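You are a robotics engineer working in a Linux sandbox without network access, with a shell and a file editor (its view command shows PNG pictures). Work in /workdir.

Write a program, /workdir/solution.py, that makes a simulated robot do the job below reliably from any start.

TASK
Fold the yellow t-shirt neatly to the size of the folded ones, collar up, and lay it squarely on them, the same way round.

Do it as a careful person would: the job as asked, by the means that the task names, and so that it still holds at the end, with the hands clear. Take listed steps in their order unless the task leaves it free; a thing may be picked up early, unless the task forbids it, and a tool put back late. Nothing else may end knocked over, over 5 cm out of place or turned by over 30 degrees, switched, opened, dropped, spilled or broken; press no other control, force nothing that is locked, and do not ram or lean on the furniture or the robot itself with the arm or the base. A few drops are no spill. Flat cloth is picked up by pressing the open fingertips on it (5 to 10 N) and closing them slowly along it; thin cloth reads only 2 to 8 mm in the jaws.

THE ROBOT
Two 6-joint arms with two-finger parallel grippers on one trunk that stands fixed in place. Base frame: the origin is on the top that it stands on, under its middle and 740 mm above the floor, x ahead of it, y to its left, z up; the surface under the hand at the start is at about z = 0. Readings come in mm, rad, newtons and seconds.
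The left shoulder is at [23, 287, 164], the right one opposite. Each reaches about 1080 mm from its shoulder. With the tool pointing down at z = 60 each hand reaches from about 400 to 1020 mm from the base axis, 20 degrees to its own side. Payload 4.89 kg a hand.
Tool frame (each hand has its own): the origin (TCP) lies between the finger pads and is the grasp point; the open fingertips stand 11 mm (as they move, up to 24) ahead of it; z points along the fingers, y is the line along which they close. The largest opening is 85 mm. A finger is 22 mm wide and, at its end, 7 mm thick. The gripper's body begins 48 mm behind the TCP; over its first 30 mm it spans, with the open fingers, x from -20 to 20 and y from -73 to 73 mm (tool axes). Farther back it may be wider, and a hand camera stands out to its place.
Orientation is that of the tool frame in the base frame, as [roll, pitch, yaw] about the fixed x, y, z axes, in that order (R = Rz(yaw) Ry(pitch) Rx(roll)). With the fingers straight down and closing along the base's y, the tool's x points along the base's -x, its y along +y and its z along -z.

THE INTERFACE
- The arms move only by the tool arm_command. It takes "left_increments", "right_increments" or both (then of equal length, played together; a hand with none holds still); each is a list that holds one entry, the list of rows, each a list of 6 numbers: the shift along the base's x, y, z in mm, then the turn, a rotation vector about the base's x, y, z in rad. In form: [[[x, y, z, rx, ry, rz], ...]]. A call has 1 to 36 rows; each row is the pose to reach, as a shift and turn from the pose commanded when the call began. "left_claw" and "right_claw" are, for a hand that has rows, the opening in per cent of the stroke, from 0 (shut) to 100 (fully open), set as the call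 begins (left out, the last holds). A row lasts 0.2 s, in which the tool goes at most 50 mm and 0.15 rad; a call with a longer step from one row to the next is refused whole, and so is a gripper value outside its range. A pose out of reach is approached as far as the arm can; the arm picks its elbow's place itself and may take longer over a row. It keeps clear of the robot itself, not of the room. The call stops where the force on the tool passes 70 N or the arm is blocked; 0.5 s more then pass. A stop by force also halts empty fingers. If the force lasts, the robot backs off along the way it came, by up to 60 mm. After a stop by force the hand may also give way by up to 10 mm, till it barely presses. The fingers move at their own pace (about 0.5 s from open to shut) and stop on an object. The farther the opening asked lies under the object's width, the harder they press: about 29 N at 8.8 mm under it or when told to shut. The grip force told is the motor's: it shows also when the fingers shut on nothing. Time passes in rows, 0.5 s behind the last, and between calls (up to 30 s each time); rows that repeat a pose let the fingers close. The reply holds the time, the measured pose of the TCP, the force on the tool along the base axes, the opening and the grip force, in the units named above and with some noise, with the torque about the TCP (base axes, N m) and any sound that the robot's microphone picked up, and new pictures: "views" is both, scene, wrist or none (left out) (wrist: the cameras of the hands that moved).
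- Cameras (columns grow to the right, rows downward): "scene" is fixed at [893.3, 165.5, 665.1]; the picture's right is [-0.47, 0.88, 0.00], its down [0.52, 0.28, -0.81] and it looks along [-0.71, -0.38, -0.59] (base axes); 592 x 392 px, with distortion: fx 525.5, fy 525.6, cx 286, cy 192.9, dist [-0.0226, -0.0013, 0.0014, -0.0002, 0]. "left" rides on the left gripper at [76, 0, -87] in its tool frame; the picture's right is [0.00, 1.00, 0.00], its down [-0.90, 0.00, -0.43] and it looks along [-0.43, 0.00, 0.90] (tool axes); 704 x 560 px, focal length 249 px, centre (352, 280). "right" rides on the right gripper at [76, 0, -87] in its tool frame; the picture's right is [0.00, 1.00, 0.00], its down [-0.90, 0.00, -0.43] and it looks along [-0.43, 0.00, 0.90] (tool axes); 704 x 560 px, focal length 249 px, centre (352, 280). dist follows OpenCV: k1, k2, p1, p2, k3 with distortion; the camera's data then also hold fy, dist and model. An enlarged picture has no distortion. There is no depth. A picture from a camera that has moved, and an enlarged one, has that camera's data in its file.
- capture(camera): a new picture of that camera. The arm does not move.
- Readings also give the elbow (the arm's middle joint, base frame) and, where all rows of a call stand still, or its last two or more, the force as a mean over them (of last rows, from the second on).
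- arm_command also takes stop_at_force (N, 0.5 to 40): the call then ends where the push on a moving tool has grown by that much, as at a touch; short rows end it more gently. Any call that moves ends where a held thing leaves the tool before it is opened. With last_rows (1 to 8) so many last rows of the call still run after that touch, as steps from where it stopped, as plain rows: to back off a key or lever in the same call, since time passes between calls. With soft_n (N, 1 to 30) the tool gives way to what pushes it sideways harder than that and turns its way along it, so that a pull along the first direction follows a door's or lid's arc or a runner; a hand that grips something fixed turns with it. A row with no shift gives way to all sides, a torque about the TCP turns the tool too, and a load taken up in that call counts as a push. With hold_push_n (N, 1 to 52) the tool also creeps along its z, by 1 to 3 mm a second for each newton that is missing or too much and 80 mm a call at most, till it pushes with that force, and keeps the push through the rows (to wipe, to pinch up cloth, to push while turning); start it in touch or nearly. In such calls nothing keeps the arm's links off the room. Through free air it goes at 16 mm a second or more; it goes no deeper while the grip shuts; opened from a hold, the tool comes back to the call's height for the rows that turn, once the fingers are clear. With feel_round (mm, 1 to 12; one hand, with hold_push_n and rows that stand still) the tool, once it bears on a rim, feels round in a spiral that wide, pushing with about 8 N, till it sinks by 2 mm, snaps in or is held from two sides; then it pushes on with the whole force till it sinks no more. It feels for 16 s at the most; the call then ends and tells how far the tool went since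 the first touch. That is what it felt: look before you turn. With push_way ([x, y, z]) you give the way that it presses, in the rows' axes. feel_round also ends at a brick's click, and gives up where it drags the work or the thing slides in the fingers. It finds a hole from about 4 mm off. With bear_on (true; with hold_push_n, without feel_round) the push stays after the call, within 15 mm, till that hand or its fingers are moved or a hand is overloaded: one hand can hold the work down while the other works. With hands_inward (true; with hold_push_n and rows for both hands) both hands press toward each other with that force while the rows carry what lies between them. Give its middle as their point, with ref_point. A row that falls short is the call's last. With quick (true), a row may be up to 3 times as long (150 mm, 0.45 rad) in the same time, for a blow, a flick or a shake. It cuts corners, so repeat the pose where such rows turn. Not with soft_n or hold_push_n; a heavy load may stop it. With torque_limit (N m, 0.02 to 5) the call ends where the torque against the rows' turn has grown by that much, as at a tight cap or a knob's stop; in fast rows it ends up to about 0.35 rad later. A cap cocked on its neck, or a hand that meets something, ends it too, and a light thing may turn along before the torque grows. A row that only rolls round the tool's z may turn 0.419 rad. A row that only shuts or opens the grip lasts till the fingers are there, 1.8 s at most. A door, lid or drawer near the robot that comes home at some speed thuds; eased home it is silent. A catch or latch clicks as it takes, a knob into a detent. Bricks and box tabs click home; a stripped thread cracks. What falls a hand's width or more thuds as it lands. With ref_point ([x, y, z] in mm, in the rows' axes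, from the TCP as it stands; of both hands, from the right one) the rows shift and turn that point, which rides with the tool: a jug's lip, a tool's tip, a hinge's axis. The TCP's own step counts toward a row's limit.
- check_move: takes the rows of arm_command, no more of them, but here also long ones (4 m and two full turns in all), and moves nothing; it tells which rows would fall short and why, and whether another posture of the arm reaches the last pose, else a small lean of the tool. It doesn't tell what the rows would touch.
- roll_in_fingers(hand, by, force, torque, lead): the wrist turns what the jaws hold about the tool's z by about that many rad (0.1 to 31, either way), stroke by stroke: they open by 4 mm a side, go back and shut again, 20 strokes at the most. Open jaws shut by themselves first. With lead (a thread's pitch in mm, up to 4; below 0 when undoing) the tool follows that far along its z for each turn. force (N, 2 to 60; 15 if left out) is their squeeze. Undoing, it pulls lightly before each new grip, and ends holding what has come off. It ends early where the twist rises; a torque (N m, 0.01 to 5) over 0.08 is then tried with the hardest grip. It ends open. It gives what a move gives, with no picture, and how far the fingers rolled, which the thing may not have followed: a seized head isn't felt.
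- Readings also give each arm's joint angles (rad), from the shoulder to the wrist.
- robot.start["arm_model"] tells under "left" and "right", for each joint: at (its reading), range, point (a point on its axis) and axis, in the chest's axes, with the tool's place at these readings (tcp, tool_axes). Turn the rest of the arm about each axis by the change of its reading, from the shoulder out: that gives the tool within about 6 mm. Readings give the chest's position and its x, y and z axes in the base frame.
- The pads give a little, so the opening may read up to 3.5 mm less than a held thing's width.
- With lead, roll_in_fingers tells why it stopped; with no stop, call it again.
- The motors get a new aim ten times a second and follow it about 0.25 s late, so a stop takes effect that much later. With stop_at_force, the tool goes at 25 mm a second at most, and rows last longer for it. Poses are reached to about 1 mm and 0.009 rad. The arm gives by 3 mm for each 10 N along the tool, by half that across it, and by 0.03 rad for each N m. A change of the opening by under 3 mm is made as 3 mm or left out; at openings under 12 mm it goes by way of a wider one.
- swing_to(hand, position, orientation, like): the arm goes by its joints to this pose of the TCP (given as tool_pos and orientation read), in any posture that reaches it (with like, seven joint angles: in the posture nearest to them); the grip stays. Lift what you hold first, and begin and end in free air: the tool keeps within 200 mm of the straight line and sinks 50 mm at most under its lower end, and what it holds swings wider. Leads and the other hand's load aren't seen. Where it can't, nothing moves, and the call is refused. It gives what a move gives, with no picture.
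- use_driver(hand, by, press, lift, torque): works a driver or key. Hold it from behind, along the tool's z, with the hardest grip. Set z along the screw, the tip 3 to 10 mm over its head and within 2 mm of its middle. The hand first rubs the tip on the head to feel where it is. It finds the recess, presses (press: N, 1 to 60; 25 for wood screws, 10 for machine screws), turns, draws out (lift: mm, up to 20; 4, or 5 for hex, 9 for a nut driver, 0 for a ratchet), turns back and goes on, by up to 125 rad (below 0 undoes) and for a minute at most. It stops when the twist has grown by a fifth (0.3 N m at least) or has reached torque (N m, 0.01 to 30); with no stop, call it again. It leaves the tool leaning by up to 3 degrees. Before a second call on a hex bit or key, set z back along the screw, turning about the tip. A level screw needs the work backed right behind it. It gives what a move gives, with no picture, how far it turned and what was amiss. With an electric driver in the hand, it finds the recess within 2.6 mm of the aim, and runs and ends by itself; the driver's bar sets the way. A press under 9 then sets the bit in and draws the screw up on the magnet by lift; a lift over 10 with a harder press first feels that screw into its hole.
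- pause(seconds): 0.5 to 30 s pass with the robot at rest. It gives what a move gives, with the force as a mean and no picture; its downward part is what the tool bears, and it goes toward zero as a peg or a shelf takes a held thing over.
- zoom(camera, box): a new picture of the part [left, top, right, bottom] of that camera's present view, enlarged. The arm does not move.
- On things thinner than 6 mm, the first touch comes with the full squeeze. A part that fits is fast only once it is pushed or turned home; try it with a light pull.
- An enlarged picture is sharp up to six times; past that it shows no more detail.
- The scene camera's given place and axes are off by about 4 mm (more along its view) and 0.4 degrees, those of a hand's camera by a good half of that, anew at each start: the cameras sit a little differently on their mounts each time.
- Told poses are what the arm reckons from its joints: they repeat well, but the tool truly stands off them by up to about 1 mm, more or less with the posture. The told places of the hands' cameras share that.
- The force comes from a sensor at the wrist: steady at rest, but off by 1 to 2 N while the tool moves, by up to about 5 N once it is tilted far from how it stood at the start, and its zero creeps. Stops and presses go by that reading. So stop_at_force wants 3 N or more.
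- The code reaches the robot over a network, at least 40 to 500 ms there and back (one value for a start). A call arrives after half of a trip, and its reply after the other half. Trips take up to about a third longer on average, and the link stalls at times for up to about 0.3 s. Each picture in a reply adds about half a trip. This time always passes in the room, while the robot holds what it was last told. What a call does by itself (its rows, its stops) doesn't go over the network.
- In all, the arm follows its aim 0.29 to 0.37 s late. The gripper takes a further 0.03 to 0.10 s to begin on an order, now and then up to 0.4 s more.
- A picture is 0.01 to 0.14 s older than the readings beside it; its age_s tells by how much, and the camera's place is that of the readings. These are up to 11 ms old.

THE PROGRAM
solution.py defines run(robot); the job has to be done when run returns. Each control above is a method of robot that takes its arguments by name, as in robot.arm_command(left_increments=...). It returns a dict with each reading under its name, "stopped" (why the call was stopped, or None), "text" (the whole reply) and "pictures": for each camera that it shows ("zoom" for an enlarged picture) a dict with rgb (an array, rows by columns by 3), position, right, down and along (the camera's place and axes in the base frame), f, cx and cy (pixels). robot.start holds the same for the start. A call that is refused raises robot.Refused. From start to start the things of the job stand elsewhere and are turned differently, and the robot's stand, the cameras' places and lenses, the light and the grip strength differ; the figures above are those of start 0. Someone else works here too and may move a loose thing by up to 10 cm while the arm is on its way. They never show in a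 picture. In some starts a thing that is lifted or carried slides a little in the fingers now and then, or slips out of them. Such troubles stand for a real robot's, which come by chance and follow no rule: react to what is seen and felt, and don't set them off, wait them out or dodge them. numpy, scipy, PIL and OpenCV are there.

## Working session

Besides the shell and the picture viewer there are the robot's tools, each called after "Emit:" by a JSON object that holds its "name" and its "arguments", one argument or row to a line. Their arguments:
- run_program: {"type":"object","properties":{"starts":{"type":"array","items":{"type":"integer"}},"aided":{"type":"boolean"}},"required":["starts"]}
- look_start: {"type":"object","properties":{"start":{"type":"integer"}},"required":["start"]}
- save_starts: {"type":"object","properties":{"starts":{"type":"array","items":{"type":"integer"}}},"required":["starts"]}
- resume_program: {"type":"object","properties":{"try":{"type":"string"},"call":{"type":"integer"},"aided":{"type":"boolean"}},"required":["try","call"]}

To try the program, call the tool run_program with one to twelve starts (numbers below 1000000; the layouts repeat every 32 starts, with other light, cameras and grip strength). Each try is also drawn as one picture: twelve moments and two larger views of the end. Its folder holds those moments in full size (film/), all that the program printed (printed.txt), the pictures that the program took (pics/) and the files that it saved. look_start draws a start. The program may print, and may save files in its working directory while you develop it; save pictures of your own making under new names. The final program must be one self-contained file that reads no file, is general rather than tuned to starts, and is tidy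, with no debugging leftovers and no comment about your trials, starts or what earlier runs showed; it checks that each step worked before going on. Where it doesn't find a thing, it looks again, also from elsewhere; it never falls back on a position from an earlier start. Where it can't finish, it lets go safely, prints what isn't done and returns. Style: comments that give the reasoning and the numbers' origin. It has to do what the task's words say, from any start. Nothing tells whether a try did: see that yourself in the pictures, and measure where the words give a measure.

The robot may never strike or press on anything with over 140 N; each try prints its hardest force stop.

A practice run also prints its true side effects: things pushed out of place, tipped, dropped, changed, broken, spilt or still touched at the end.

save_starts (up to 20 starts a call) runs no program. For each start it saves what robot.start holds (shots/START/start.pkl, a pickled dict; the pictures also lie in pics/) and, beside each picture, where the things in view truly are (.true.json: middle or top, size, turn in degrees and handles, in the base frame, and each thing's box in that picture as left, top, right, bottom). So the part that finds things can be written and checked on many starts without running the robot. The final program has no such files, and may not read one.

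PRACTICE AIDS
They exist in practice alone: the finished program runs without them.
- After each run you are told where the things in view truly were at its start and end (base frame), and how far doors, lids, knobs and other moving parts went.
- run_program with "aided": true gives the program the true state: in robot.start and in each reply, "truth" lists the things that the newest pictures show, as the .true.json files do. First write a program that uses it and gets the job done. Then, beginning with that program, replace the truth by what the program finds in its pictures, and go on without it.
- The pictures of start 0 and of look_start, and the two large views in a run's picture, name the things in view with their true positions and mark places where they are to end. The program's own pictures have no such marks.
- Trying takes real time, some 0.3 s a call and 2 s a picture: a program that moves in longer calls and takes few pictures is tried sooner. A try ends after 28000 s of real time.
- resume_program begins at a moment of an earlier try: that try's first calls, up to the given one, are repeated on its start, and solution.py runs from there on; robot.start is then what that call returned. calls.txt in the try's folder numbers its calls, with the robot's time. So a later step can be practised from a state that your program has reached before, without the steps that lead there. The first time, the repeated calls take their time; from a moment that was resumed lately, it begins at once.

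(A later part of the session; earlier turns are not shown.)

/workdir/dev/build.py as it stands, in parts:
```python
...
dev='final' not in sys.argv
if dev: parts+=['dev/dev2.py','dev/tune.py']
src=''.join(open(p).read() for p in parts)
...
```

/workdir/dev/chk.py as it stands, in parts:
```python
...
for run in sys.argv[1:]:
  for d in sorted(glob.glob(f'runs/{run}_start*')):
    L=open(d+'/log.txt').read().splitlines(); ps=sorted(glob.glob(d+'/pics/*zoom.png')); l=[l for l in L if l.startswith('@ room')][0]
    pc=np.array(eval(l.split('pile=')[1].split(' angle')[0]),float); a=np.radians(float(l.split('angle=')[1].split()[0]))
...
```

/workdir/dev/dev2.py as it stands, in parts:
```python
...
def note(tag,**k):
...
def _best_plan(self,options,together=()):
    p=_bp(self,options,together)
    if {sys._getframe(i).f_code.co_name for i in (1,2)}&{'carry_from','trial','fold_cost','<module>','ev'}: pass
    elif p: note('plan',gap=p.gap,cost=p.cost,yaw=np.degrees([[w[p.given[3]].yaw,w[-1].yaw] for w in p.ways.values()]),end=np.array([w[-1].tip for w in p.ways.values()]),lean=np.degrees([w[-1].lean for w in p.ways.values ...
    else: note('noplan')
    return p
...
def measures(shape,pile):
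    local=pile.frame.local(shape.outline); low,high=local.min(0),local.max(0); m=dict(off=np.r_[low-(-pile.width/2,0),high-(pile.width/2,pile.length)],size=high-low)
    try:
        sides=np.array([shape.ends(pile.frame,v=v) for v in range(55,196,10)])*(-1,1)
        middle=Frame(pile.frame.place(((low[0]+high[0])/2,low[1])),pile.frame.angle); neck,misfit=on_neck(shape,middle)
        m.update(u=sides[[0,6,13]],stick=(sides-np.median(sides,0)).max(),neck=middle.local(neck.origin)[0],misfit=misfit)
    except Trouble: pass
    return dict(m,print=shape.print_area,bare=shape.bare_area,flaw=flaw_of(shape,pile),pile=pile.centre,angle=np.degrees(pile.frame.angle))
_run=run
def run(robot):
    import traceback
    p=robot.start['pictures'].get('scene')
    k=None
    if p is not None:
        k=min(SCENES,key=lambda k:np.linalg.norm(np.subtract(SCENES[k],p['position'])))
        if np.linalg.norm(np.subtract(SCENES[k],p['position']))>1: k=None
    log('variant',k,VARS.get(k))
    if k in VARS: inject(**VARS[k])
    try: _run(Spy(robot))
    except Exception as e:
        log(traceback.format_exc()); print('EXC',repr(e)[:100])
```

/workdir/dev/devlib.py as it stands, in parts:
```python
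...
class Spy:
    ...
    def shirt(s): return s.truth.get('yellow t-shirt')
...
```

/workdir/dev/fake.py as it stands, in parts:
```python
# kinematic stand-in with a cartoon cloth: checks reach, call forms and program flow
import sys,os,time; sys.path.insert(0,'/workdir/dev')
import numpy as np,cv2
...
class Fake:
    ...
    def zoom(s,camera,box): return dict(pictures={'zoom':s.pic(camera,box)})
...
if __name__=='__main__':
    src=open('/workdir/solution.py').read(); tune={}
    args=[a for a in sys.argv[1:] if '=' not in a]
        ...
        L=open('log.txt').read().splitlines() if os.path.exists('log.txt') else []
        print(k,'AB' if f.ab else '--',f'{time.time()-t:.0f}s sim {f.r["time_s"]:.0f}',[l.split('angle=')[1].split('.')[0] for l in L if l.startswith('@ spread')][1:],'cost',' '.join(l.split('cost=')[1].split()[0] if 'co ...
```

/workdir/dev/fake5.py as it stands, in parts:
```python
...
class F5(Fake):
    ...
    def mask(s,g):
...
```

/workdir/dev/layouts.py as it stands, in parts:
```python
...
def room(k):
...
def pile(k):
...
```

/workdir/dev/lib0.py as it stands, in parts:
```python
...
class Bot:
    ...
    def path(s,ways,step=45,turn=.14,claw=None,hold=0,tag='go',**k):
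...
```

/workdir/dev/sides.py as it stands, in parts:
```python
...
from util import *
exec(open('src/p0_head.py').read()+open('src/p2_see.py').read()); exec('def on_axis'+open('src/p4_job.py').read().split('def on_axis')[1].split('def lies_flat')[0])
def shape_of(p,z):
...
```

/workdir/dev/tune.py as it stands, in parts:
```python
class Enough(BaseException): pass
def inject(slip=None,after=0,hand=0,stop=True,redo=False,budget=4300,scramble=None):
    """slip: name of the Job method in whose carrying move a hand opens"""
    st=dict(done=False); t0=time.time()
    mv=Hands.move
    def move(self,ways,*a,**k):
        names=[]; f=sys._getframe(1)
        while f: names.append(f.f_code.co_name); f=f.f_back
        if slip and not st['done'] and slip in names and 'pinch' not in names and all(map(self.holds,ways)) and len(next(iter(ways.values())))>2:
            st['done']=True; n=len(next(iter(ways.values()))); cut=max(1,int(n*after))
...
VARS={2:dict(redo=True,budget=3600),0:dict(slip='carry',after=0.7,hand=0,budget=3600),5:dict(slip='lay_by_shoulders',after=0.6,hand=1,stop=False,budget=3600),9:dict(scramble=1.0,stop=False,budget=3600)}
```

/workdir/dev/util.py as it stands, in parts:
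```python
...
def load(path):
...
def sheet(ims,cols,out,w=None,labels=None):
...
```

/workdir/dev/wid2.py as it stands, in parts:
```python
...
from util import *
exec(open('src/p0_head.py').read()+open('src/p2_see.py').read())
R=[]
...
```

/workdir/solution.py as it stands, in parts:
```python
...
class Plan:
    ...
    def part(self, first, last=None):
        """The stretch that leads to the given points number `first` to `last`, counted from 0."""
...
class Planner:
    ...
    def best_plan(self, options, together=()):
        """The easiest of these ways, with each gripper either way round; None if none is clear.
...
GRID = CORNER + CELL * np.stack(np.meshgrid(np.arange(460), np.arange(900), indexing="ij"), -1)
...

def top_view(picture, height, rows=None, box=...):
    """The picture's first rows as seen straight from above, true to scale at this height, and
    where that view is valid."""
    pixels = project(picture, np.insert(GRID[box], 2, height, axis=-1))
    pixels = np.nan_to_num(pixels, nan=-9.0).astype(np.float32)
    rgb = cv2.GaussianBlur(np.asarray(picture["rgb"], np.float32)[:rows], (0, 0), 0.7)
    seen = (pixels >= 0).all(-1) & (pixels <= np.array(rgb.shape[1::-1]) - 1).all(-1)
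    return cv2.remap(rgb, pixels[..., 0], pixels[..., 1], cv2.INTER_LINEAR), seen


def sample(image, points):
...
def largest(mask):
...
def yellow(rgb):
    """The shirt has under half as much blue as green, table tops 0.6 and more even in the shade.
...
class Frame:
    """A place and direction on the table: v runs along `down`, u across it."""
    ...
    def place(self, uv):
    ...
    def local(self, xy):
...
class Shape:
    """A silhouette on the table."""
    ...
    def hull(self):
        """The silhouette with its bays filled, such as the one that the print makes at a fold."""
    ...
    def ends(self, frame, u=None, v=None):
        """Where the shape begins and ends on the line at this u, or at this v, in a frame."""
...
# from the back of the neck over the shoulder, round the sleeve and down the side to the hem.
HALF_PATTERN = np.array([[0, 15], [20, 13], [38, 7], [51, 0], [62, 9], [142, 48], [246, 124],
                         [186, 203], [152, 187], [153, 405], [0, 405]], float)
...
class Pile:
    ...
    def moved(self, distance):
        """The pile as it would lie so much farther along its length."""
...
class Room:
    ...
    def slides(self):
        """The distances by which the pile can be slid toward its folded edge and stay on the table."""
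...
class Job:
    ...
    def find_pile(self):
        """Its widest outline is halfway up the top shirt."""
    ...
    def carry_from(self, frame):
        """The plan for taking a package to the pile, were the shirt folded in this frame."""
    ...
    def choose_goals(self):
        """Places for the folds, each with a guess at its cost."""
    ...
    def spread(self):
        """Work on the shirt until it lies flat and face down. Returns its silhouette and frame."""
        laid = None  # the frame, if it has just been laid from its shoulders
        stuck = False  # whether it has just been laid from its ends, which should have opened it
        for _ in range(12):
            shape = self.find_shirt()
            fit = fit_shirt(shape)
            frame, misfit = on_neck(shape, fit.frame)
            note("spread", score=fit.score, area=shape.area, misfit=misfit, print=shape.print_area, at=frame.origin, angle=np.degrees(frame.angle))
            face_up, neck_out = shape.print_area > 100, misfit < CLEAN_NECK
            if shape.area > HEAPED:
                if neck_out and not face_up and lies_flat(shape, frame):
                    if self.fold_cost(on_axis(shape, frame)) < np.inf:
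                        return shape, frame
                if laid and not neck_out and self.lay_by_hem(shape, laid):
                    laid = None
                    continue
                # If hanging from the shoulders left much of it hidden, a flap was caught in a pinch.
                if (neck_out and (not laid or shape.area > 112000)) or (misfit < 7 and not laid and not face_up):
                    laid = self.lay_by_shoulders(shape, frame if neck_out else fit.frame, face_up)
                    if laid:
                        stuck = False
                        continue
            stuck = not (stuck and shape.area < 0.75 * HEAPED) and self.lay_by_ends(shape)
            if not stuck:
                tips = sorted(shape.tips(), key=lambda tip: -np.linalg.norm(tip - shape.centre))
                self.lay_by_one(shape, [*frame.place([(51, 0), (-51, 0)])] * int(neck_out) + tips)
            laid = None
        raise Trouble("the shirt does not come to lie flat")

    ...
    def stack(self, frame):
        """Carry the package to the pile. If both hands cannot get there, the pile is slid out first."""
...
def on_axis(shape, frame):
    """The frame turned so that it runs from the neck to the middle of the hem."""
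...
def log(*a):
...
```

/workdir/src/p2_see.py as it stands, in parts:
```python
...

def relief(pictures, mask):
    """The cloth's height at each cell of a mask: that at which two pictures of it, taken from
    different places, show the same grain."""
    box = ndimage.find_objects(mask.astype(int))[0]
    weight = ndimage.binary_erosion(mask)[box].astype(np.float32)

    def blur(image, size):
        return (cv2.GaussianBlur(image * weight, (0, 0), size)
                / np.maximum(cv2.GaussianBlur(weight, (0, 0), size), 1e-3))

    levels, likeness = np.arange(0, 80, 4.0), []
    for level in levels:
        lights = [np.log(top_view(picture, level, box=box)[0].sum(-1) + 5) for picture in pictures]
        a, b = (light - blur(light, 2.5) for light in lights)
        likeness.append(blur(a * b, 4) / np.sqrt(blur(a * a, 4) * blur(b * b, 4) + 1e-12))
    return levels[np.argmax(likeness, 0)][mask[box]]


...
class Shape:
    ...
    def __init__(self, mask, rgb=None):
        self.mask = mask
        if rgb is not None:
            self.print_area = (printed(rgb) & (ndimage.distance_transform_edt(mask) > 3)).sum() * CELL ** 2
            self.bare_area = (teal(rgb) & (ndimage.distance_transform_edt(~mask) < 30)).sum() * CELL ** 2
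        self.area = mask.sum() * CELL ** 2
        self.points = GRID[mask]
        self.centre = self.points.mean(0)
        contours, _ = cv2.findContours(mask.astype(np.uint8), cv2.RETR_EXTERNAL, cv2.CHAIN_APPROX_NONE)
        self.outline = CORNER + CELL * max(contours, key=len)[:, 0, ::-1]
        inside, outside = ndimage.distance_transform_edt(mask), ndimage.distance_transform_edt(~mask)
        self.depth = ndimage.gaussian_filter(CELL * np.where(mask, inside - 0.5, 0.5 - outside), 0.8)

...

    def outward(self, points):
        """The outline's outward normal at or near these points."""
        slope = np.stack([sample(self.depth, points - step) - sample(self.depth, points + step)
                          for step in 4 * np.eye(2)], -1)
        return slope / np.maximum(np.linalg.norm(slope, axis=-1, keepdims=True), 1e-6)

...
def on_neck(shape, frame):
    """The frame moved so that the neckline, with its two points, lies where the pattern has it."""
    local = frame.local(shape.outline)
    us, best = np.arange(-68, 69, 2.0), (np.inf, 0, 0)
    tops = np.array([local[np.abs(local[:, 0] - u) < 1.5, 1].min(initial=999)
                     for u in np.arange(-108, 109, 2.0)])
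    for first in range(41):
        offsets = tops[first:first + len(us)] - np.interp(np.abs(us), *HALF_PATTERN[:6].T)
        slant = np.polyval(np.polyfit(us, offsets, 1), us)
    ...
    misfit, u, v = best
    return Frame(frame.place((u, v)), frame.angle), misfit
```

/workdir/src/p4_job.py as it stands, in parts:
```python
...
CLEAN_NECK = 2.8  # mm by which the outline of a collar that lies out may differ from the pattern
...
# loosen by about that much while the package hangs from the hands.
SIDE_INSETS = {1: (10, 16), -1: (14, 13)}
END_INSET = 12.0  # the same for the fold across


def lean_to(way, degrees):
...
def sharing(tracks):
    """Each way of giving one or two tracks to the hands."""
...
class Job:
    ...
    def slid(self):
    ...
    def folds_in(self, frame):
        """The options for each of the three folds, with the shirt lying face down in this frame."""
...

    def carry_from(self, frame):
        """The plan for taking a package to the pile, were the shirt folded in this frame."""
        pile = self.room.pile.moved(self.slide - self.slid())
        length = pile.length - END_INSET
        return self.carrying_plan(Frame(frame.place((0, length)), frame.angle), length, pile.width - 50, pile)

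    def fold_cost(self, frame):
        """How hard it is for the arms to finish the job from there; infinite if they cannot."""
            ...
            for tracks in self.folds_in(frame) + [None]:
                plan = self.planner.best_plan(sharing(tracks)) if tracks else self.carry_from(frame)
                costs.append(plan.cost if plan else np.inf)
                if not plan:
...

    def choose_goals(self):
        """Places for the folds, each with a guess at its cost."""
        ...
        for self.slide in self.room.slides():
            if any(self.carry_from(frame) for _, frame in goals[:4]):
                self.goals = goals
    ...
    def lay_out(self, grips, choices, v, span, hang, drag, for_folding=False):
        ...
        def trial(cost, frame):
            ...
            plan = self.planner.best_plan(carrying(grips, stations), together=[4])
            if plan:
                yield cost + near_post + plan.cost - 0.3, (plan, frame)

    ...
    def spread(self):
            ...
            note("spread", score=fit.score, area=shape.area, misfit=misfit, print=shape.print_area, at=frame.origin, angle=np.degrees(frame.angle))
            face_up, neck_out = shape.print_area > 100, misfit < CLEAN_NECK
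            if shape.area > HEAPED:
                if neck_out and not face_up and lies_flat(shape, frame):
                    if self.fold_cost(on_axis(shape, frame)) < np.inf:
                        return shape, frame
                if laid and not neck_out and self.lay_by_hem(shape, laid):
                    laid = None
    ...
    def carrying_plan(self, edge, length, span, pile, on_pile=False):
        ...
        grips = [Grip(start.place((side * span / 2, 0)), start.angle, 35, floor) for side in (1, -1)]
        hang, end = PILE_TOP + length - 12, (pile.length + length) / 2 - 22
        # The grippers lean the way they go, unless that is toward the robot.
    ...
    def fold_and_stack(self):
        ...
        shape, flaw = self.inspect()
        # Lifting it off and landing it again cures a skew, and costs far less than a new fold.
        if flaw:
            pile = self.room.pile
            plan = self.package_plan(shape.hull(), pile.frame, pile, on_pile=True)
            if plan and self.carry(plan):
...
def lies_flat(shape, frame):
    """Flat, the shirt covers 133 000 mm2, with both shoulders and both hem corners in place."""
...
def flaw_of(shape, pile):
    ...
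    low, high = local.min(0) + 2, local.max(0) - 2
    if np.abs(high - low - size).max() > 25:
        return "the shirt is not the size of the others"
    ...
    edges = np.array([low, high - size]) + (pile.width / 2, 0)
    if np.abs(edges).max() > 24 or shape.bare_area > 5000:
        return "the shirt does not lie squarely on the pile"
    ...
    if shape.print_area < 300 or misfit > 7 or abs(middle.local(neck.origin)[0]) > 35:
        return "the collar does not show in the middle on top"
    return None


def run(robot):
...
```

View /workdir/tmp/a.png

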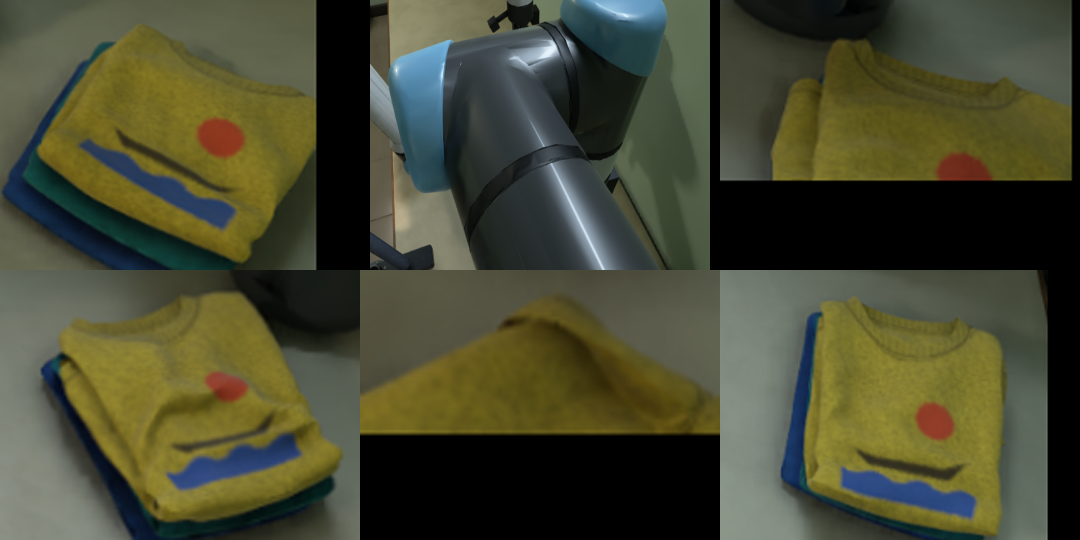

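```bash
cd /workdir; cat > dev/neck.py <<'E'
import sys,re,os; sys.path.insert(0,'/workdir/dev')
from util import *
g={}; os.chdir('/workdir/tmp'); exec(open('/workdir/solution.py').read(),g); os.chdir('/workdir'); globals().update({k:g[k] for k in ('Frame','Shape','top_view','largest','yellow','on_neck','on_axis','HALF_PATTERN','lies_flat')})
rows=[]
for d in sorted(glob.glob('runs/02[0-7]_start*')):
    L=open(d+'/log.txt').read().splitlines(); ps=sorted(glob.glob(d+'/pics/*zoom.png'))
    for i,l in enumerate(L):
        if not l.startswith('@ spread'): continue
        mis=float(l.split('misfit=')[1].split()[0]); ar=float(l.split('area=')[1].split()[0])
        if mis>3.5 or ar<124000: continue
        nxt=[x for x in L[i+1:] if x.startswith('@')][:1]
        n=sum(' zoom ' in x for x in L[:i])
        if n>len(ps): continue
        rgb,seen=top_view(load(ps[n-1]),4); sh=Shape(largest(yellow(rgb)&seen),rgb)
        F=Frame(eval(l.split('at=')[1].split(' angle')[0]),np.radians(float(l.split('angle=')[1].split()[0])))
        try:
            A=on_axis(sh,F); top=lambda u,f=A: sh.ends(f,u=u)[0]
            pk=[(top(s*22)+top(s*72))/2-min(top(s*u) for u in (46,51,56)) for s in(1,-1)]
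            rows.append((min(pk),d[5:].replace('_start',':'),mis,np.round(pk),round(sh.ends(F,u=0)[1]),round(sh.ends(A,u=0)[1]),round(top(110)-top(-110)),np.round(sh.ends(A,v=220)),bool(nxt and nxt[0].startswith('@ side'))))
        except Exception as e: pass
rows.sort(key=lambda r:r[0])
for r in rows[:14]: print(*r[1:])
print(len(rows)); print(np.percentile([r[0] for r in rows],[5,25,50,75,95]))
acc=[r for r in rows if r[-1]]
print('len',sorted(r[5] for r in acc)[:12],'asym',sorted(abs(r[6]) for r in acc)[-8:],'mid',sorted(round(abs(r[7].mean())) for r in acc)[-8:])
E
python3 dev/neck.py
```

```text
020:6 3.5 [-1. 10.] 401 400 28 [-153.  160.] False
027:16 2.5 [-0. 16.] 398 403 33 [-152.  157.] False
027:16 2.4 [ 1. 15.] 413 409 31 [-155.  158.] True
021:24 3.1 [ 1. 13.] 390 390 51 [-154.  157.] False
022:4 3.3 [14.  9.] 391 391 31 [-151.  157.] False
027:20 1.2 [10. 15.] 423 423 -1 [-158.  158.] False
027:20 1.4 [10. 13.] 427 427 -6 [-157.  159.] False
027:20 0.9 [10. 14.] 427 427 -3 [-160.  159.] False
027:5 1.5 [14. 11.] 408 410 -13 [-156.  146.] False
026:7 1.1 [11. 11.] 421 422 -4 [-149.  155.] True
027:2 1.3 [14. 11.] 417 417 -12 [-160.  153.] False
020:0 1.9 [11. 13.] 420 419 -5 [-155.  156.] True
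027:20 1.3 [11. 13.] 431 431 -1 [-155.  159.] False
024:2 0.9 [11. 12.] 425 427 -1 [-151.  157.] True
107
[10.02226431 11.33570909 12.0193418  12.94665535 14.05235525]
len [402, 406, 409, 411, 411, 414, 415, 415, 417, 418, 418, 419] asym [12, 12, 12, 13, 14, 15, 17, 31] mid [4, 4, 4, 4, 4, 4, 5, 6]
```

```bash
cd /workdir; cat > dev/slidecost.py <<'E'
import sys,os,time; sys.path.insert(0,'/workdir/dev')
import numpy as np
from fake import Fake
src=open('/workdir/solution.py').read()
for k in sys.argv[1:]:
    os.chdir('/workdir/tmp'); g={}; exec(compile(src,'solution.py','exec'),g); f=Fake(int(k),g); J=g['Job'](f); J.find_pile(); J.choose_goals(); F=g['Frame']; t=time.time()
    out=[]
    for s in J.room.slides():
        r=[]
        for ang in (270,255):
            fr=[fr for c,fr in J.goals if abs(g['wrap'](fr.angle-np.radians(ang)))<.01][:1] or [J.goals[0][1]]
            J.slide=s; p=J.carry_from(fr[0]); 
            if p:
                L=np.degrees([[np.linalg.norm(q.lean-q.wish) for q in w] for w in p.part(5,10).values()]).max()
                r.append(f'{p.cost:.1f}/{L:.0f}')
            else: r.append('X')
        out.append(f'{s}: '+' '.join(r))
    print(k,np.round(J.room.pile.centre),round(np.degrees(J.room.pile.frame.angle)),'|',' | '.join(out),flush=True)
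E
export OMP_NUM_THREADS=1; (timeout 550 python3 dev/slidecost.py $(seq 0 2 31) > tmp/s0.txt 2>&1 & timeout 550 python3 dev/slidecost.py $(seq 1 2 31) > tmp/s1.txt 2>&1; wait); cat tmp/s0.txt tmp/s1.txt | sort -n
```

```text
0 [279. 293.] 32 | 0: 0.9/37 0.8/29 | 90: 0.8/45 0.8/45 | 120: 0.9/37 0.9/37 | 45: 0.8/45 0.8/45
1 [338. 373.] 14 | 0: 0.5/23 0.5/17 | 45: 0.6/26 0.6/26
2 [298. 342.] 330 | 0: 0.6/23 0.6/23 | 90: 0.4/19 0.1/7 | 120: 0.4/19 0.1/7 | 45: 0.4/19 0.3/15
3 [273. 549.] 357 | 0: 1.7/47 2.1/49 | 90: 0.8/43 0.8/43 | 120: 0.8/43 0.8/43 | 45: 0.8/43 0.8/43
4 [283. 356.] 342 | 0: 1.3/33 1.3/33 | 90: 0.3/13 0.3/14 | 45: 1.5/24 1.3/16
5 [284. 553.] 9 | 0: 0.7/37 0.7/37 | 90: 1.0/46 1.0/46 | 45: 0.9/47 0.9/47
6 [ 256. -247.] 149 | 0: 1.1/50 1.1/50 | 90: 1.9/62 X | 120: X X | 45: 1.1/62 1.6/62
7 [412. 228.] 8 | 0: 0.3/12 0.9/33
8 [287. 251.] 355 | 0: 1.1/52 1.1/52 | 90: 1.1/52 1.1/52 | 45: 1.1/52 1.1/52
9 [276. 277.] 25 | 0: 0.6/35 0.6/35 | 90: 0.7/26 0.7/26 | 120: 0.8/33 0.8/42 | 45: 0.6/29 0.6/28
10 [323. 428.] 331 | 0: 0.4/23 0.4/23 | 90: 0.3/15 0.3/15 | 120: 0.3/15 0.3/15 | 45: 0.3/15 0.3/15
11 [303. 441.] 8 | 0: 0.7/38 0.7/38 | 90: 1.0/37 1.0/37 | 45: 0.8/37 0.8/37
12 [ 229. -243.] 170 | 0: 1.9/62 1.9/62 | 90: X X | 120: X X
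13 [372. 292.] 6 | 0: 0.4/21 0.4/23 | 45: 0.4/13 0.4/23
14 [306. 479.] 11 | 0: 0.7/39 0.7/39
15 [299. 351.] 11 | 0: 0.7/39 0.7/39 | 90: 0.8/37 0.8/31 | 120: 0.8/31 0.8/31 | 45: 0.7/31 0.7/37
16 [313. 523.] 331 | 0: 0.8/33 0.8/33 | 45: 0.6/26 0.3/19
17 [280. 324.] 12 | 0: 0.7/39 0.7/39 | 90: 0.4/13 0.4/13 | 45: 0.4/15 0.4/15
18 [321. 408.] 18 | 0: 0.5/18 0.5/18 | 90: 1.0/31 1.1/31 | 120: 0.8/34 0.9/34 | 45: 0.6/21 0.7/21
19 [371. 338.] 350 | 0: 0.6/30 0.4/25 | 45: 0.6/22 0.4/22
20 [244. 601.] 4 | 0: X X | 90: 1.8/61 1.8/57 | 45: 2.0/57 2.0/57
21 [317. 385.] 5 | 0: 1.1/66 1.1/66 | 90: 0.8/39 0.8/39 | 120: 0.8/39 0.8/39 | 45: 1.1/49 0.9/49
22 [313. 344.] 4 | 0: 0.4/21 0.5/15 | 90: 0.4/21 0.3/15 | 120: 0.4/21 0.3/18 | 45: 0.4/21 0.4/21
23 [238. 646.] 331 | 0: X X | 90: 1.9/48 1.9/48 | 120: 0.8/48 0.8/48 | 45: X X
24 [365. 287.] 2 | 0: 0.7/27 0.4/22
25 [335. 285.] 341 | 0: 0.7/27 0.2/9 | 45: 0.7/27 0.1/5
26 [282. 238.] 337 | 0: 0.4/21 1.0/34 | 90: 0.3/13 0.6/16 | 120: 0.3/13 0.6/16 | 45: 0.3/15 0.6/16
27 [283. 334.] 344 | 0: 1.5/45 1.5/45 | 90: 0.4/16 0.4/14 | 120: 0.4/16 0.4/14 | 45: 0.4/16 0.4/16
28 [352. 281.] 5 | 0: 0.6/29 0.5/30 | 45: 0.6/25 0.4/23
29 [306. 251.] 11 | 0: 0.4/23 0.4/23 | 90: 0.4/14 0.4/13 | 120: 0.4/14 0.4/13 | 45: 0.4/18 0.4/18
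30 [354. 528.] 336 | 0: 0.4/21 0.4/21 | 45: 0.4/21 0.4/21
31 [289. 305.] 27 | 0: 0.6/26 0.4/26 | 90: 0.6/15 0.6/16 | 45: 0.6/18 0.5/18
```

```bash
cd /workdir; cat > dev/wr.py <<'E'
import sys,re,os; sys.path.insert(0,'/workdir/dev')
from util import *
from scipy import ndimage
g={}; os.chdir('/workdir/tmp'); exec(open('/workdir/solution.py').read(),g); os.chdir('/workdir'); globals().update({k:g[k] for k in ('Frame','Shape','top_view','largest','yellow','GRID','sample')})
rows=[]
for run in sys.argv[1:]:
  for d in sorted(glob.glob(f'runs/{run}_start*')):
    L=open(d+'/log.txt').read().splitlines(); ps=sorted(glob.glob(d+'/pics/*zoom.png')); l=[l for l in L if l.startswith('@ room')][0]
    a=np.radians(float(l.split('angle=')[1].split()[0]))
    for j,i in enumerate([i for i,l in enumerate(L) if l.startswith('@ result')]):
        rgb,seen=top_view(load(ps[sum(' zoom ' in l for l in L[:i])-1]),56); y=yellow(rgb); sh=Shape(largest(y&seen),rgb).hull(); F=Frame(sh.centre,a); loc=F.local(GRID)
        w=(ndimage.binary_erosion(y,iterations=3)&(sh.depth>25)&(loc[...,1]>-45)&(loc[...,1]<38)).astype(np.float32)
        li=np.log(rgb.sum(-1)+5).astype(np.float32)
        bl=lambda im,s: cv2.GaussianBlur(im*w,(0,0),s)/np.maximum(cv2.GaussianBlur(w,(0,0),s),1e-3)
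        c=(bl(li,1.5)-bl(li,7))[w>0]
        T=[l for l in L[:i] if 'TRUTH' in l]; tz=None
        if T:
            import json; t=[x for x in json.loads(T[-1].split(None,2)[2]) if 'yellow' in x['name']]; tz=t and t[0].get('top_z')
        U,V=np.meshgrid(np.arange(-120,120,1.6),np.arange(-135,135,1.6)); P=F.place(np.stack([U,V],-1))
        im=np.stack([sample(rgb[...,k],P) for k in range(3)],-1); im=np.clip(im*200/np.percentile(rgb[w>0][:,0],90),0,255).astype(np.uint8)
        rows.append((100*c.std(),-100*np.percentile(c,1),f"{d[6:].replace('_start',':')}.{j}",tz,im))
rows.sort(key=lambda r:-r[0])
sheet([r[4] for r in rows[:40]],10,'tmp/a.png',labels=[f'{r[2]} {r[0]:.1f} {r[1]:.0f} {r[3]}' for r in rows[:40]])
E
python3 dev/wr.py 024 026 027
```

```text
(no output)
```

View /workdir/tmp/a.png

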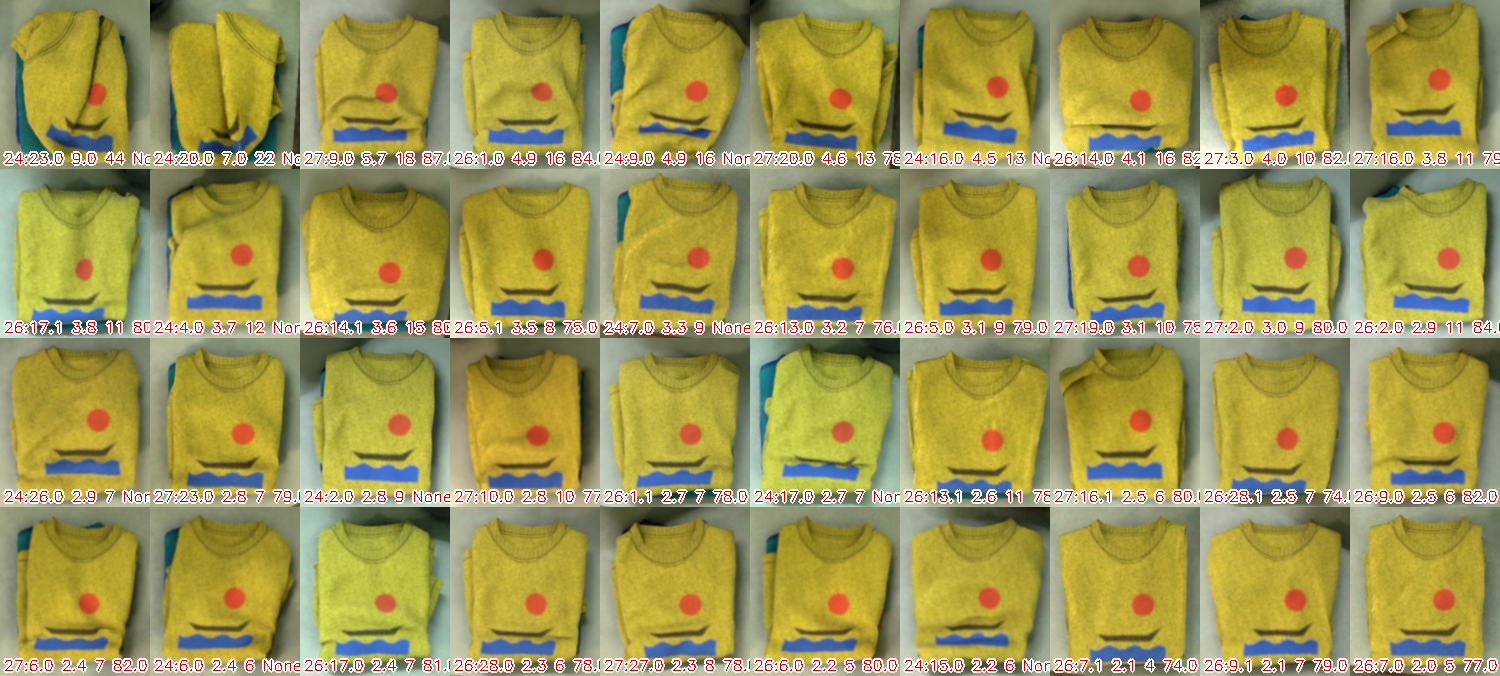

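```bash
cd /workdir; cp -r src src_027; python3 - <<'E'
def edit(p,*pairs):
    s=open(p).read()
    for a,b in pairs:
        assert s.count(a)==1,(p,a,s.count(a)); s=s.replace(a,b)
    open(p,'w').write(s)
edit('src/p2_see.py',
('''def relief(pictures, mask):''','''def blur(image, mask, size):
    """The image blurred from the cells of a mask alone."""
    weight = mask.astype(np.float32)
    return (cv2.GaussianBlur(image * weight, (0, 0), size)
            / np.maximum(cv2.GaussianBlur(weight, (0, 0), size), 1e-3))


def brightness(rgb):
    return np.log(rgb.sum(-1) + 5)


def relief(pictures, mask):'''),
('''    weight = ndimage.binary_erosion(mask)[box].astype(np.float32)

    def blur(image, size):
        return (cv2.GaussianBlur(image * weight, (0, 0), size)
                / np.maximum(cv2.GaussianBlur(weight, (0, 0), size), 1e-3))

''','''    inner = ndimage.binary_erosion(mask)[box]
'''),
('''        lights = [np.log(top_view(picture, level, box=box)[0].sum(-1) + 5) for picture in pictures]
        a, b = (light - blur(light, 2.5) for light in lights)
        likeness.append(blur(a * b, 4) / np.sqrt(blur(a * a, 4) * blur(b * b, 4) + 1e-12))
''','''        lights = [brightness(top_view(picture, level, box=box)[0]) for picture in pictures]
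        a, b = (light - blur(light, inner, 2.5) for light in lights)
        ab, aa, bb = (blur(product, inner, 4) for product in (a * b, a * a, b * b))
        likeness.append(ab / np.sqrt(aa * bb + 1e-12))
'''),
('''        self.mask = mask
        if rgb is not None:''','''        self.mask, self.rgb = mask, rgb
        if rgb is not None:'''),
('''    def outward(self, points):''','''    def creases(self, frame):
        """By how many per cent the light varies, over a finger's width, on the plain cloth between
        the collar and the print of a folded shirt. On smooth cloth that is 2 to 4."""
        v = (GRID - self.centre) @ frame.down
        plain = ndimage.binary_erosion(yellow(self.rgb), iterations=3) & (self.depth > 25) & (np.abs(v + 4) < 41)
        light = brightness(self.rgb)
        return 100 * (blur(light, plain, 1.5) - blur(light, plain, 7))[plain].std() if plain.any() else np.inf

    def outward(self, points):'''),
('''    return Frame(frame.place((u, v)), frame.angle), misfit

''','''    return Frame(frame.place((u, v)), frame.angle), misfit


def neck_points_show(shape, frame):
    """Each stands 12 mm out from the outline beside it, unless it is tucked under."""
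    for side in (1, -1):
        tops = [shape.ends(frame, u=side * u)[0] for u in (22, 46, 51, 56, 68)]
        if (tops[0] + tops[-1]) / 2 - min(tops[1:-1]) < 5:
            return False
    return True

'''))
edit('src/p4_job.py',
('{1: (10, 16), -1: (14, 13)}','{1: (10, 21), -1: (14, 18)}'),
('(pile.length + length) / 2 - 22','(pile.length + length) / 2 - 18'),
('''    def carry_from(self, frame):
        """The plan for taking a package to the pile, were the shirt folded in this frame."""
        pile = self.room.pile.moved(self.slide - self.slid())
''','''    def carry_from(self, frame, slide):
        """The plan for taking a package to the pile, were the shirt folded in this frame."""
        pile = self.room.pile.moved(slide)
'''),
('''                plan = self.planner.best_plan(sharing(tracks)) if tracks else self.carry_from(frame)
''','''                plan = (self.planner.best_plan(sharing(tracks)) if tracks
                        else self.carry_from(frame, self.slide - self.slid()))
'''),
('''    def choose_goals(self):''','''    def can_finish(self, frame):
        return (all(self.planner.best_plan(sharing(tracks)) for tracks in self.folds_in(frame))
                and (frame.near(self.goals) or any(self.carry_from(frame, slide) for slide in self.room.slides())))

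    def choose_goals(self):'''.replace('(frame.near(self.goals) or any(self.carry_from(frame, slide) for slide in self.room.slides())))','any(self.carry_from(frame, slide) for slide in self.room.slides()))')),
('any(self.carry_from(frame) for _, frame in goals[:4])','any(self.carry_from(frame, self.slide) for _, frame in goals[:4])'),
('''        if plan:
            note("lay",''','''        plan and note("lay",'''),
('''            face_up, neck_out = shape.print_area > 100, misfit < CLEAN_NECK
''','''            face_up, neck_out = shape.print_area > 100, misfit < CLEAN_NECK and neck_points_show(shape, frame)
'''),
('''                if neck_out and not face_up and lies_flat(shape, frame):
                    if self.fold_cost(on_axis(shape, frame)) < np.inf:
                        return shape, frame
''','''                if neck_out and not face_up and lies_flat(shape, frame) and self.can_finish(on_axis(shape, frame)):
                    return shape, frame
'''),
('''        # Lifting it off and landing it again cures a skew, and costs far less than a new fold.
        if flaw:
            pile = self.room.pile
''','''        # Lifting it off and landing it again cures a skew or a crease, and costs far less than a new fold.
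        pile = self.room.pile
        if flaw or shape.creases(pile.frame) > 4.7:
'''),
('''    if np.abs(high - low - size).max() > 25:''','''    if np.abs(high - low - size).max() > TOLERANCE:'''),
('''    if np.abs(edges).max() > 24 or''','''    if np.abs(edges).max() > TOLERANCE or'''),
('''        return "the collar does not show in the middle on top"
''','''        return "the collar does not show in the middle on top"
    if shape.creases(pile.frame) > 6.5:
        return "the folded shirt is not smooth"
'''),
('''END_INSET = 12.0  # the same for the fold across
''','''END_INSET = 12.0  # the same for the fold across
TOLERANCE = 23.0  # the 25 mm that the task allows, less what a measurement may be off
'''))
edit('dev/dev2.py',("return dict(m,print=","return dict(m,crease=shape.creases(pile.frame),print="),("{'carry_from','trial',","{'carry_from','can_finish','trial',"),
("    if k in VARS: inject(**VARS[k])","    inject(**VARS.get(k,{}))"))
edit('dev/tune.py',("budget=4300","budget=3500"))
E
sed -i "s/^VARS=.*/VARS={}/" dev/tune.py; python3 dev/build.py
cat > dev/neck2.py <<'E'
import sys,re,os; sys.path.insert(0,'/workdir/dev')
from util import *
g={}; os.chdir('/workdir/tmp'); exec(open('/workdir/solution.py').read(),g); os.chdir('/workdir'); globals().update({k:g[k] for k in ('Frame','Shape','top_view','largest','yellow','on_neck','neck_points_show')})
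n0=0
for d in sorted(glob.glob('runs/02[0-7]_start*')):
    L=open(d+'/log.txt').read().splitlines(); ps=sorted(glob.glob(d+'/pics/*zoom.png'))
    for i,l in enumerate(L):
        if not l.startswith('@ spread'): continue
        mis=float(l.split('misfit=')[1].split()[0]); ar=float(l.split('area=')[1].split()[0])
        if mis>=2.8: continue
        n=sum(' zoom ' in x for x in L[:i])
        if n>len(ps): continue
        rgb,seen=top_view(load(ps[n-1]),4); sh=Shape(largest(yellow(rgb)&seen),rgb); n0+=1
        F=Frame(eval(l.split('at=')[1].split(' angle')[0]),np.radians(float(l.split('angle=')[1].split()[0])))
        if not neck_points_show(sh,F): print(d,i,mis,ar)
print(n0)
E
python3 dev/neck2.py; python3 dev/chk.py 027 | cut -c1-120
```

```text
built 1707 lines
runs/027_start16 52 2.5 126900.0
runs/027_start16 65 2.4 127632.0
186
027:10 [ -9  -5 -12   3] [187 235] 4 -12 1.7 864 188 None
027:16 [  0 -24  -2   9] [187 261] 5 12 5.9 3160 0 the shirt is not the size of the others
027:16 [ -8 -12   4   9] [201 248] 11 16 4.4 3348 0 None
027:19 [ 7 -3  3  4] [184 235] 5 -6 1.1 860 0 None
027:2 [ -8 -14  11  11] [207 252] 5 12 1.2 3296 0 None
027:20 [-13  -8  27   1] [229 236] 12 10 1.6 2724 0 the shirt is not the size of the othersTraceback (most recent call last):
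  File "/workdir/dev/chk.py", line 11, in <module>
    print(d[5:].replace('_start',':'),*[str(np.round(m[k]).astype(int)) for k in ('off','size','stick','neck')],round(m['misfit'],1),int(m['print']),int(m['bare']),m['flaw'])
                                                     ~^^^
KeyError: 'stick'
```

```bash
cd /workdir; export OMP_NUM_THREADS=1; (python3 dev/fake.py 4 8 11 21 & python3 dev/fake.py 12 18 30; wait)
```

```text
4 AB 62s sim 172 ['222', '90'] cost 0.4 0.3 0.4 0.0 0.6 1.2 ['None pile=[282, 356] angle=342']
8 AB 17s sim 168 ['222', '89'] cost 0.6 0.6 0.4 0.0 0.7 0.5 ['None pile=[287, 251] angle=355']
11 AB 37s sim 157 ['222', '270'] cost 0.6 0.3 0.1 0.4 0.7 0.7 ['None pile=[303, 441] angle=8.0']
21 AB 103s sim 156 ['222', '239'] cost 0.8 0.3 0.1 0.4 0.2 1.4 ['None pile=[317, 385] angle=5.0']
12 AB 386s sim 155 ['42', '-0'] cost 1.4 0.3 0.0 0.0 0.1 1.6 ['None pile=[229, -243] angle=17']
18 AB 30s sim 164 ['222', '90'] cost 0.4 0.1 0.3 0.0 0.6 0.5 ['None pile=[320, 408] angle=17.']
30 AB 28s sim 162 ['222', '90'] cost 0.6 0.1 0.3 0.0 0.6 0.6 ['None pile=[354, 528] angle=336']
```

Emit:
{"name": "run_program", "arguments": {
  "starts": [244,259,300,324,360,395,437,466,502,537,574,607]
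}}

```text
start 244: the program ran to its end; ended at 281 s after 80 calls; force stops 0; side effects: none; picture: runs/028_start244/film.png
truly, at the start (base frame, mm): yellow t-shirt middle [195.0, 136.0, 26.0], its own corners (two of the hem, then the upper outer ends) [[176.0, 136.0, 1.0], [230.0, 95.0, 1.0], [263.0, 70.0, 5.0], [106.0, 179.0, 1.0]], the middle of its top edge [239.0, 29.0, 1.0], 24% lying open; folded teal t-shirt middle [244.0, 601.0, 31.0], turned 94.0 degrees; folded blue t-shirt middle [232.0, 595.0, 10.0], turned 91.0 degrees
truly, at the end (base frame, mm): yellow t-shirt middle [258.0, 602.0, 55.0], its own corners (two of the hem, then the upper outer ends) [[197.0, 529.0, 49.0], [182.0, 670.0, 48.0], [229.0, 660.0, 51.0], [186.0, 620.0, 53.0]], the middle of its top edge [133.0, 612.0, 43.0], 30% lying open

start 259: the program ran to its end; ended at 257 s after 78 calls; force stops 0; side effects: none; picture: runs/028_start259/film.png
truly, at the start (base frame, mm): yellow t-shirt middle [270.0, 99.0, 26.0], its own corners (two of the hem, then the upper outer ends) [[254.0, 111.0, 1.0], [271.0, 46.0, 1.0], [282.0, 5.0, 5.0], [227.0, 189.0, 1.0]], the middle of its top edge [238.0, -11.0, 1.0], 24% lying open; folded teal t-shirt middle [274.0, 549.0, 31.0], turned 87.0 degrees; folded blue t-shirt middle [264.0, 549.0, 10.0], turned 85.0 degrees
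truly, at the end (base frame, mm): yellow t-shirt middle [292.0, 550.0, 55.0], its own corners (two of the hem, then the upper outer ends) [[216.0, 500.0, 49.0], [210.0, 634.0, 46.0], [248.0, 630.0, 59.0], [264.0, 533.0, 46.0]], the middle of its top edge [174.0, 553.0, 43.0], 28% lying open

start 300: the program ran to its end; ended at 427 s after 133 calls; force stops 0; side effects: none; picture: runs/028_start300/film.png
truly, at the start (base frame, mm): yellow t-shirt middle [203.0, 63.0, 26.0], its own corners (two of the hem, then the upper outer ends) [[221.0, 58.0, 1.0], [184.0, 113.0, 1.0], [161.0, 148.0, 5.0], [273.0, -7.0, 1.0]], the middle of its top edge [197.0, 178.0, 1.0], 24% lying open; folded teal t-shirt middle [229.0, -243.0, 31.0], turned -100.0 degrees; folded blue t-shirt middle [239.0, -246.0, 10.0], turned -102.0 degrees
truly, at the end (base frame, mm): yellow t-shirt middle [384.0, 194.0, 13.0], its own corners (two of the hem, then the upper outer ends) [[579.0, 211.0, 5.0], [520.0, 85.0, 9.0], [300.0, 79.0, 6.0], [408.0, 170.0, 1.0]], the middle of its top edge [266.0, 176.0, 13.0], 40% lying open; folded teal t-shirt middle [222.0, -249.0, 31.0], turned -102.0 degrees; folded blue t-shirt middle [237.0, -247.0, 10.0], turned -103.0 degrees
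EXC Trouble2('time')

start 324: the program ran to its end; ended at 246 s after 77 calls; force stops 0; side effects: none; picture: runs/028_start324/film.png
truly, at the start (base frame, mm): yellow t-shirt middle [236.0, -14.0, 26.0], its own corners (two of the hem, then the upper outer ends) [[217.0, -10.0, 1.0], [259.0, -62.0, 1.0], [286.0, -95.0, 5.0], [160.0, 49.0, 1.0]], the middle of its top edge [252.0, -128.0, 1.0], 24% lying open
truly, at the end (base frame, mm): yellow t-shirt middle [296.0, 360.0, 55.0], its own corners (two of the hem, then the upper outer ends) [[207.0, 344.0, 49.0], [225.0, 432.0, 60.0], [292.0, 425.0, 55.0], [264.0, 426.0, 62.0]], the middle of its top edge [189.0, 407.0, 43.0], 27% lying open

start 360: the program ran to its end; ended at 239 s after 78 calls; force stops 0; side effects: none; picture: runs/028_start360/film.png
truly, at the start (base frame, mm): yellow t-shirt middle [299.0, -2.0, 26.0], its own corners (two of the hem, then the upper outer ends) [[282.0, 4.0, 1.0], [317.0, -53.0, 1.0], [339.0, -88.0, 5.0], [232.0, 70.0, 1.0]], the middle of its top edge [302.0, -117.0, 1.0], 24% lying open; folded teal t-shirt middle [287.0, 251.0, 31.0], turned 85.0 degrees; folded blue t-shirt middle [277.0, 253.0, 10.0], turned 82.0 degrees
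truly, at the end (base frame, mm): yellow t-shirt middle [297.0, 243.0, 55.0], its own corners (two of the hem, then the upper outer ends) [[198.0, 171.0, 48.0], [196.0, 288.0, 47.0], [286.0, 293.0, 50.0], [279.0, 197.0, 50.0]], the middle of its top edge [189.0, 267.0, 46.0], 28% lying open

start 395: the program ran to its end; ended at 246 s after 77 calls; force stops 0; side effects: none; picture: runs/028_start395/film.png
truly, at the start (base frame, mm): yellow t-shirt middle [215.0, 62.0, 26.0], its own corners (two of the hem, then the upper outer ends) [[198.0, 70.0, 1.0], [227.0, 9.0, 1.0], [245.0, -29.0, 5.0], [156.0, 141.0, 1.0]], the middle of its top edge [205.0, -53.0, 1.0], 24% lying open
truly, at the end (base frame, mm): yellow t-shirt middle [324.0, 454.0, 56.0], its own corners (two of the hem, then the upper outer ends) [[289.0, 398.0, 43.0], [239.0, 541.0, 42.0], [273.0, 498.0, 46.0], [272.0, 421.0, 43.0]], the middle of its top edge [198.0, 449.0, 43.0], 29% lying open

start 437: the program ran to its end; ended at 437 s after 138 calls; force stops 0; side effects: none; picture: runs/028_start437/film.png
truly, at the start (base frame, mm): yellow t-shirt middle [284.0, 16.0, 26.0], its own corners (two of the hem, then the upper outer ends) [[268.0, 27.0, 1.0], [287.0, -37.0, 1.0], [300.0, -77.0, 5.0], [238.0, 104.0, 1.0]], the middle of its top edge [256.0, -95.0, 1.0], 24% lying open; folded teal t-shirt middle [317.0, 385.0, 31.0], turned 95.0 degrees
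truly, at the end (base frame, mm): yellow t-shirt middle [326.0, -145.0, 5.0], its own corners (two of the hem, then the upper outer ends) [[374.0, -130.0, 11.0], [580.0, -241.0, -4.0], [448.0, 62.0, 4.0], [88.0, -242.0, 3.0]], the middle of its top edge [205.0, -11.0, 2.0], 74% lying open; folded teal t-shirt middle [330.0, 386.0, 31.0], turned 97.0 degrees; folded blue t-shirt middle [318.0, 377.0, 10.0], turned 94.0 degrees
EXC Trouble2('time')

start 466: the program ran to its end; ended at 211 s after 77 calls; force stops 0; side effects: none; picture: runs/028_start466/film.png
truly, at the start (base frame, mm): yellow t-shirt middle [296.0, 27.0, 26.0], its own corners (two of the hem, then the upper outer ends) [[277.0, 25.0, 1.0], [332.0, -13.0, 1.0], [366.0, -37.0, 5.0], [205.0, 67.0, 1.0]], the middle of its top edge [343.0, -78.0, 1.0], 24% lying open; folded teal t-shirt middle [321.0, 408.0, 31.0], turned 108.0 degrees; folded blue t-shirt middle [312.0, 398.0, 10.0], turned 105.0 degrees
truly, at the end (base frame, mm): yellow t-shirt middle [338.0, 411.0, 55.0], its own corners (two of the hem, then the upper outer ends) [[306.0, 344.0, 49.0], [236.0, 452.0, 48.0], [283.0, 446.0, 58.0], [268.0, 382.0, 48.0]], the middle of its top edge [220.0, 370.0, 43.0], 30% lying open

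start 502: the program ran to its end; ended at 215 s after 77 calls; force stops 0; side effects: none; picture: runs/028_start502/film.png
truly, at the start (base frame, mm): yellow t-shirt middle [299.0, 90.0, 26.0], its own corners (two of the hem, then the upper outer ends) [[281.0, 95.0, 1.0], [321.0, 41.0, 1.0], [346.0, 8.0, 5.0], [226.0, 157.0, 1.0]], the middle of its top edge [311.0, -24.0, 1.0], 24% lying open; folded teal t-shirt middle [313.0, 344.0, 31.0], turned 94.0 degrees; folded blue t-shirt middle [301.0, 338.0, 10.0], turned 91.0 degrees
truly, at the end (base frame, mm): yellow t-shirt middle [329.0, 343.0, 56.0], its own corners (two of the hem, then the upper outer ends) [[269.0, 293.0, 47.0], [235.0, 374.0, 43.0], [313.0, 372.0, 50.0], [265.0, 391.0, 62.0]], the middle of its top edge [204.0, 337.0, 43.0], 28% lying open

start 537: the program ran to its end; ended at 195 s after 77 calls; force stops 0; side effects: none; picture: runs/028_start537/film.png
truly, at the start (base frame, mm): yellow t-shirt middle [328.0, 47.0, 26.0], its own corners (two of the hem, then the upper outer ends) [[311.0, 55.0, 1.0], [338.0, -6.0, 1.0], [356.0, -44.0, 5.0], [270.0, 127.0, 1.0]], the middle of its top edge [315.0, -68.0, 1.0], 24% lying open; folded teal t-shirt middle [336.0, 285.0, 31.0], turned 71.0 degrees; folded blue t-shirt middle [327.0, 283.0, 10.0], turned 69.0 degrees
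truly, at the end (base frame, mm): yellow t-shirt middle [358.0, 281.0, 56.0], its own corners (two of the hem, then the upper outer ends) [[238.0, 259.0, 51.0], [277.0, 326.0, 50.0], [355.0, 342.0, 58.0], [341.0, 293.0, 66.0]], the middle of its top edge [253.0, 313.0, 44.0], 25% lying open

start 574: the program ran to its end; ended at 216 s after 78 calls; force stops 0; side effects: none; picture: runs/028_start574/film.png
truly, at the start (base frame, mm): yellow t-shirt middle [298.0, 194.0, 26.0], its own corners (two of the hem, then the upper outer ends) [[281.0, 204.0, 1.0], [305.0, 141.0, 1.0], [320.0, 102.0, 5.0], [245.0, 278.0, 1.0]], the middle of its top edge [278.0, 81.0, 1.0], 24% lying open; folded teal t-shirt middle [354.0, 528.0, 31.0], turned 66.0 degrees; folded blue t-shirt middle [344.0, 524.0, 10.0], turned 63.0 degrees
truly, at the end (base frame, mm): yellow t-shirt middle [366.0, 517.0, 56.0], its own corners (two of the hem, then the upper outer ends) [[290.0, 498.0, 50.0], [287.0, 582.0, 50.0], [362.0, 600.0, 57.0], [341.0, 558.0, 75.0]], the middle of its top edge [257.0, 570.0, 43.0], 28% lying open

start 607: the program ran to its end; ended at 292 s after 92 calls; force stops 0; side effects: none; picture: runs/028_start607/film.png
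truly, at the start (base frame, mm): yellow t-shirt middle [240.0, 70.0, 26.0], its own corners (two of the hem, then the upper outer ends) [[223.0, 78.0, 1.0], [255.0, 19.0, 1.0], [275.0, -18.0, 5.0], [177.0, 147.0, 1.0]], the middle of its top edge [236.0, -45.0, 1.0], 24% lying open; folded teal t-shirt middle [289.0, 305.0, 31.0], turned 117.0 degrees; folded blue t-shirt middle [283.0, 301.0, 10.0], turned 115.0 degrees
truly, at the end (base frame, mm): yellow t-shirt middle [287.0, -196.0, 6.0], its own corners (two of the hem, then the upper outer ends) [[321.0, -169.0, 2.0], [531.0, -288.0, -20.0], [393.0, 14.0, 16.0], [38.0, -299.0, 6.0]], the middle of its top edge [173.0, -84.0, 2.0], 71% lying open; folded teal t-shirt middle [289.0, 305.0, 31.0], turned 117.0 degrees; folded blue t-shirt middle [283.0, 301.0, 10.0], turned 115.0 degrees
Not done: a move went wrong: an arm fell short
Not done: a move went wrong: an arm fell short
```

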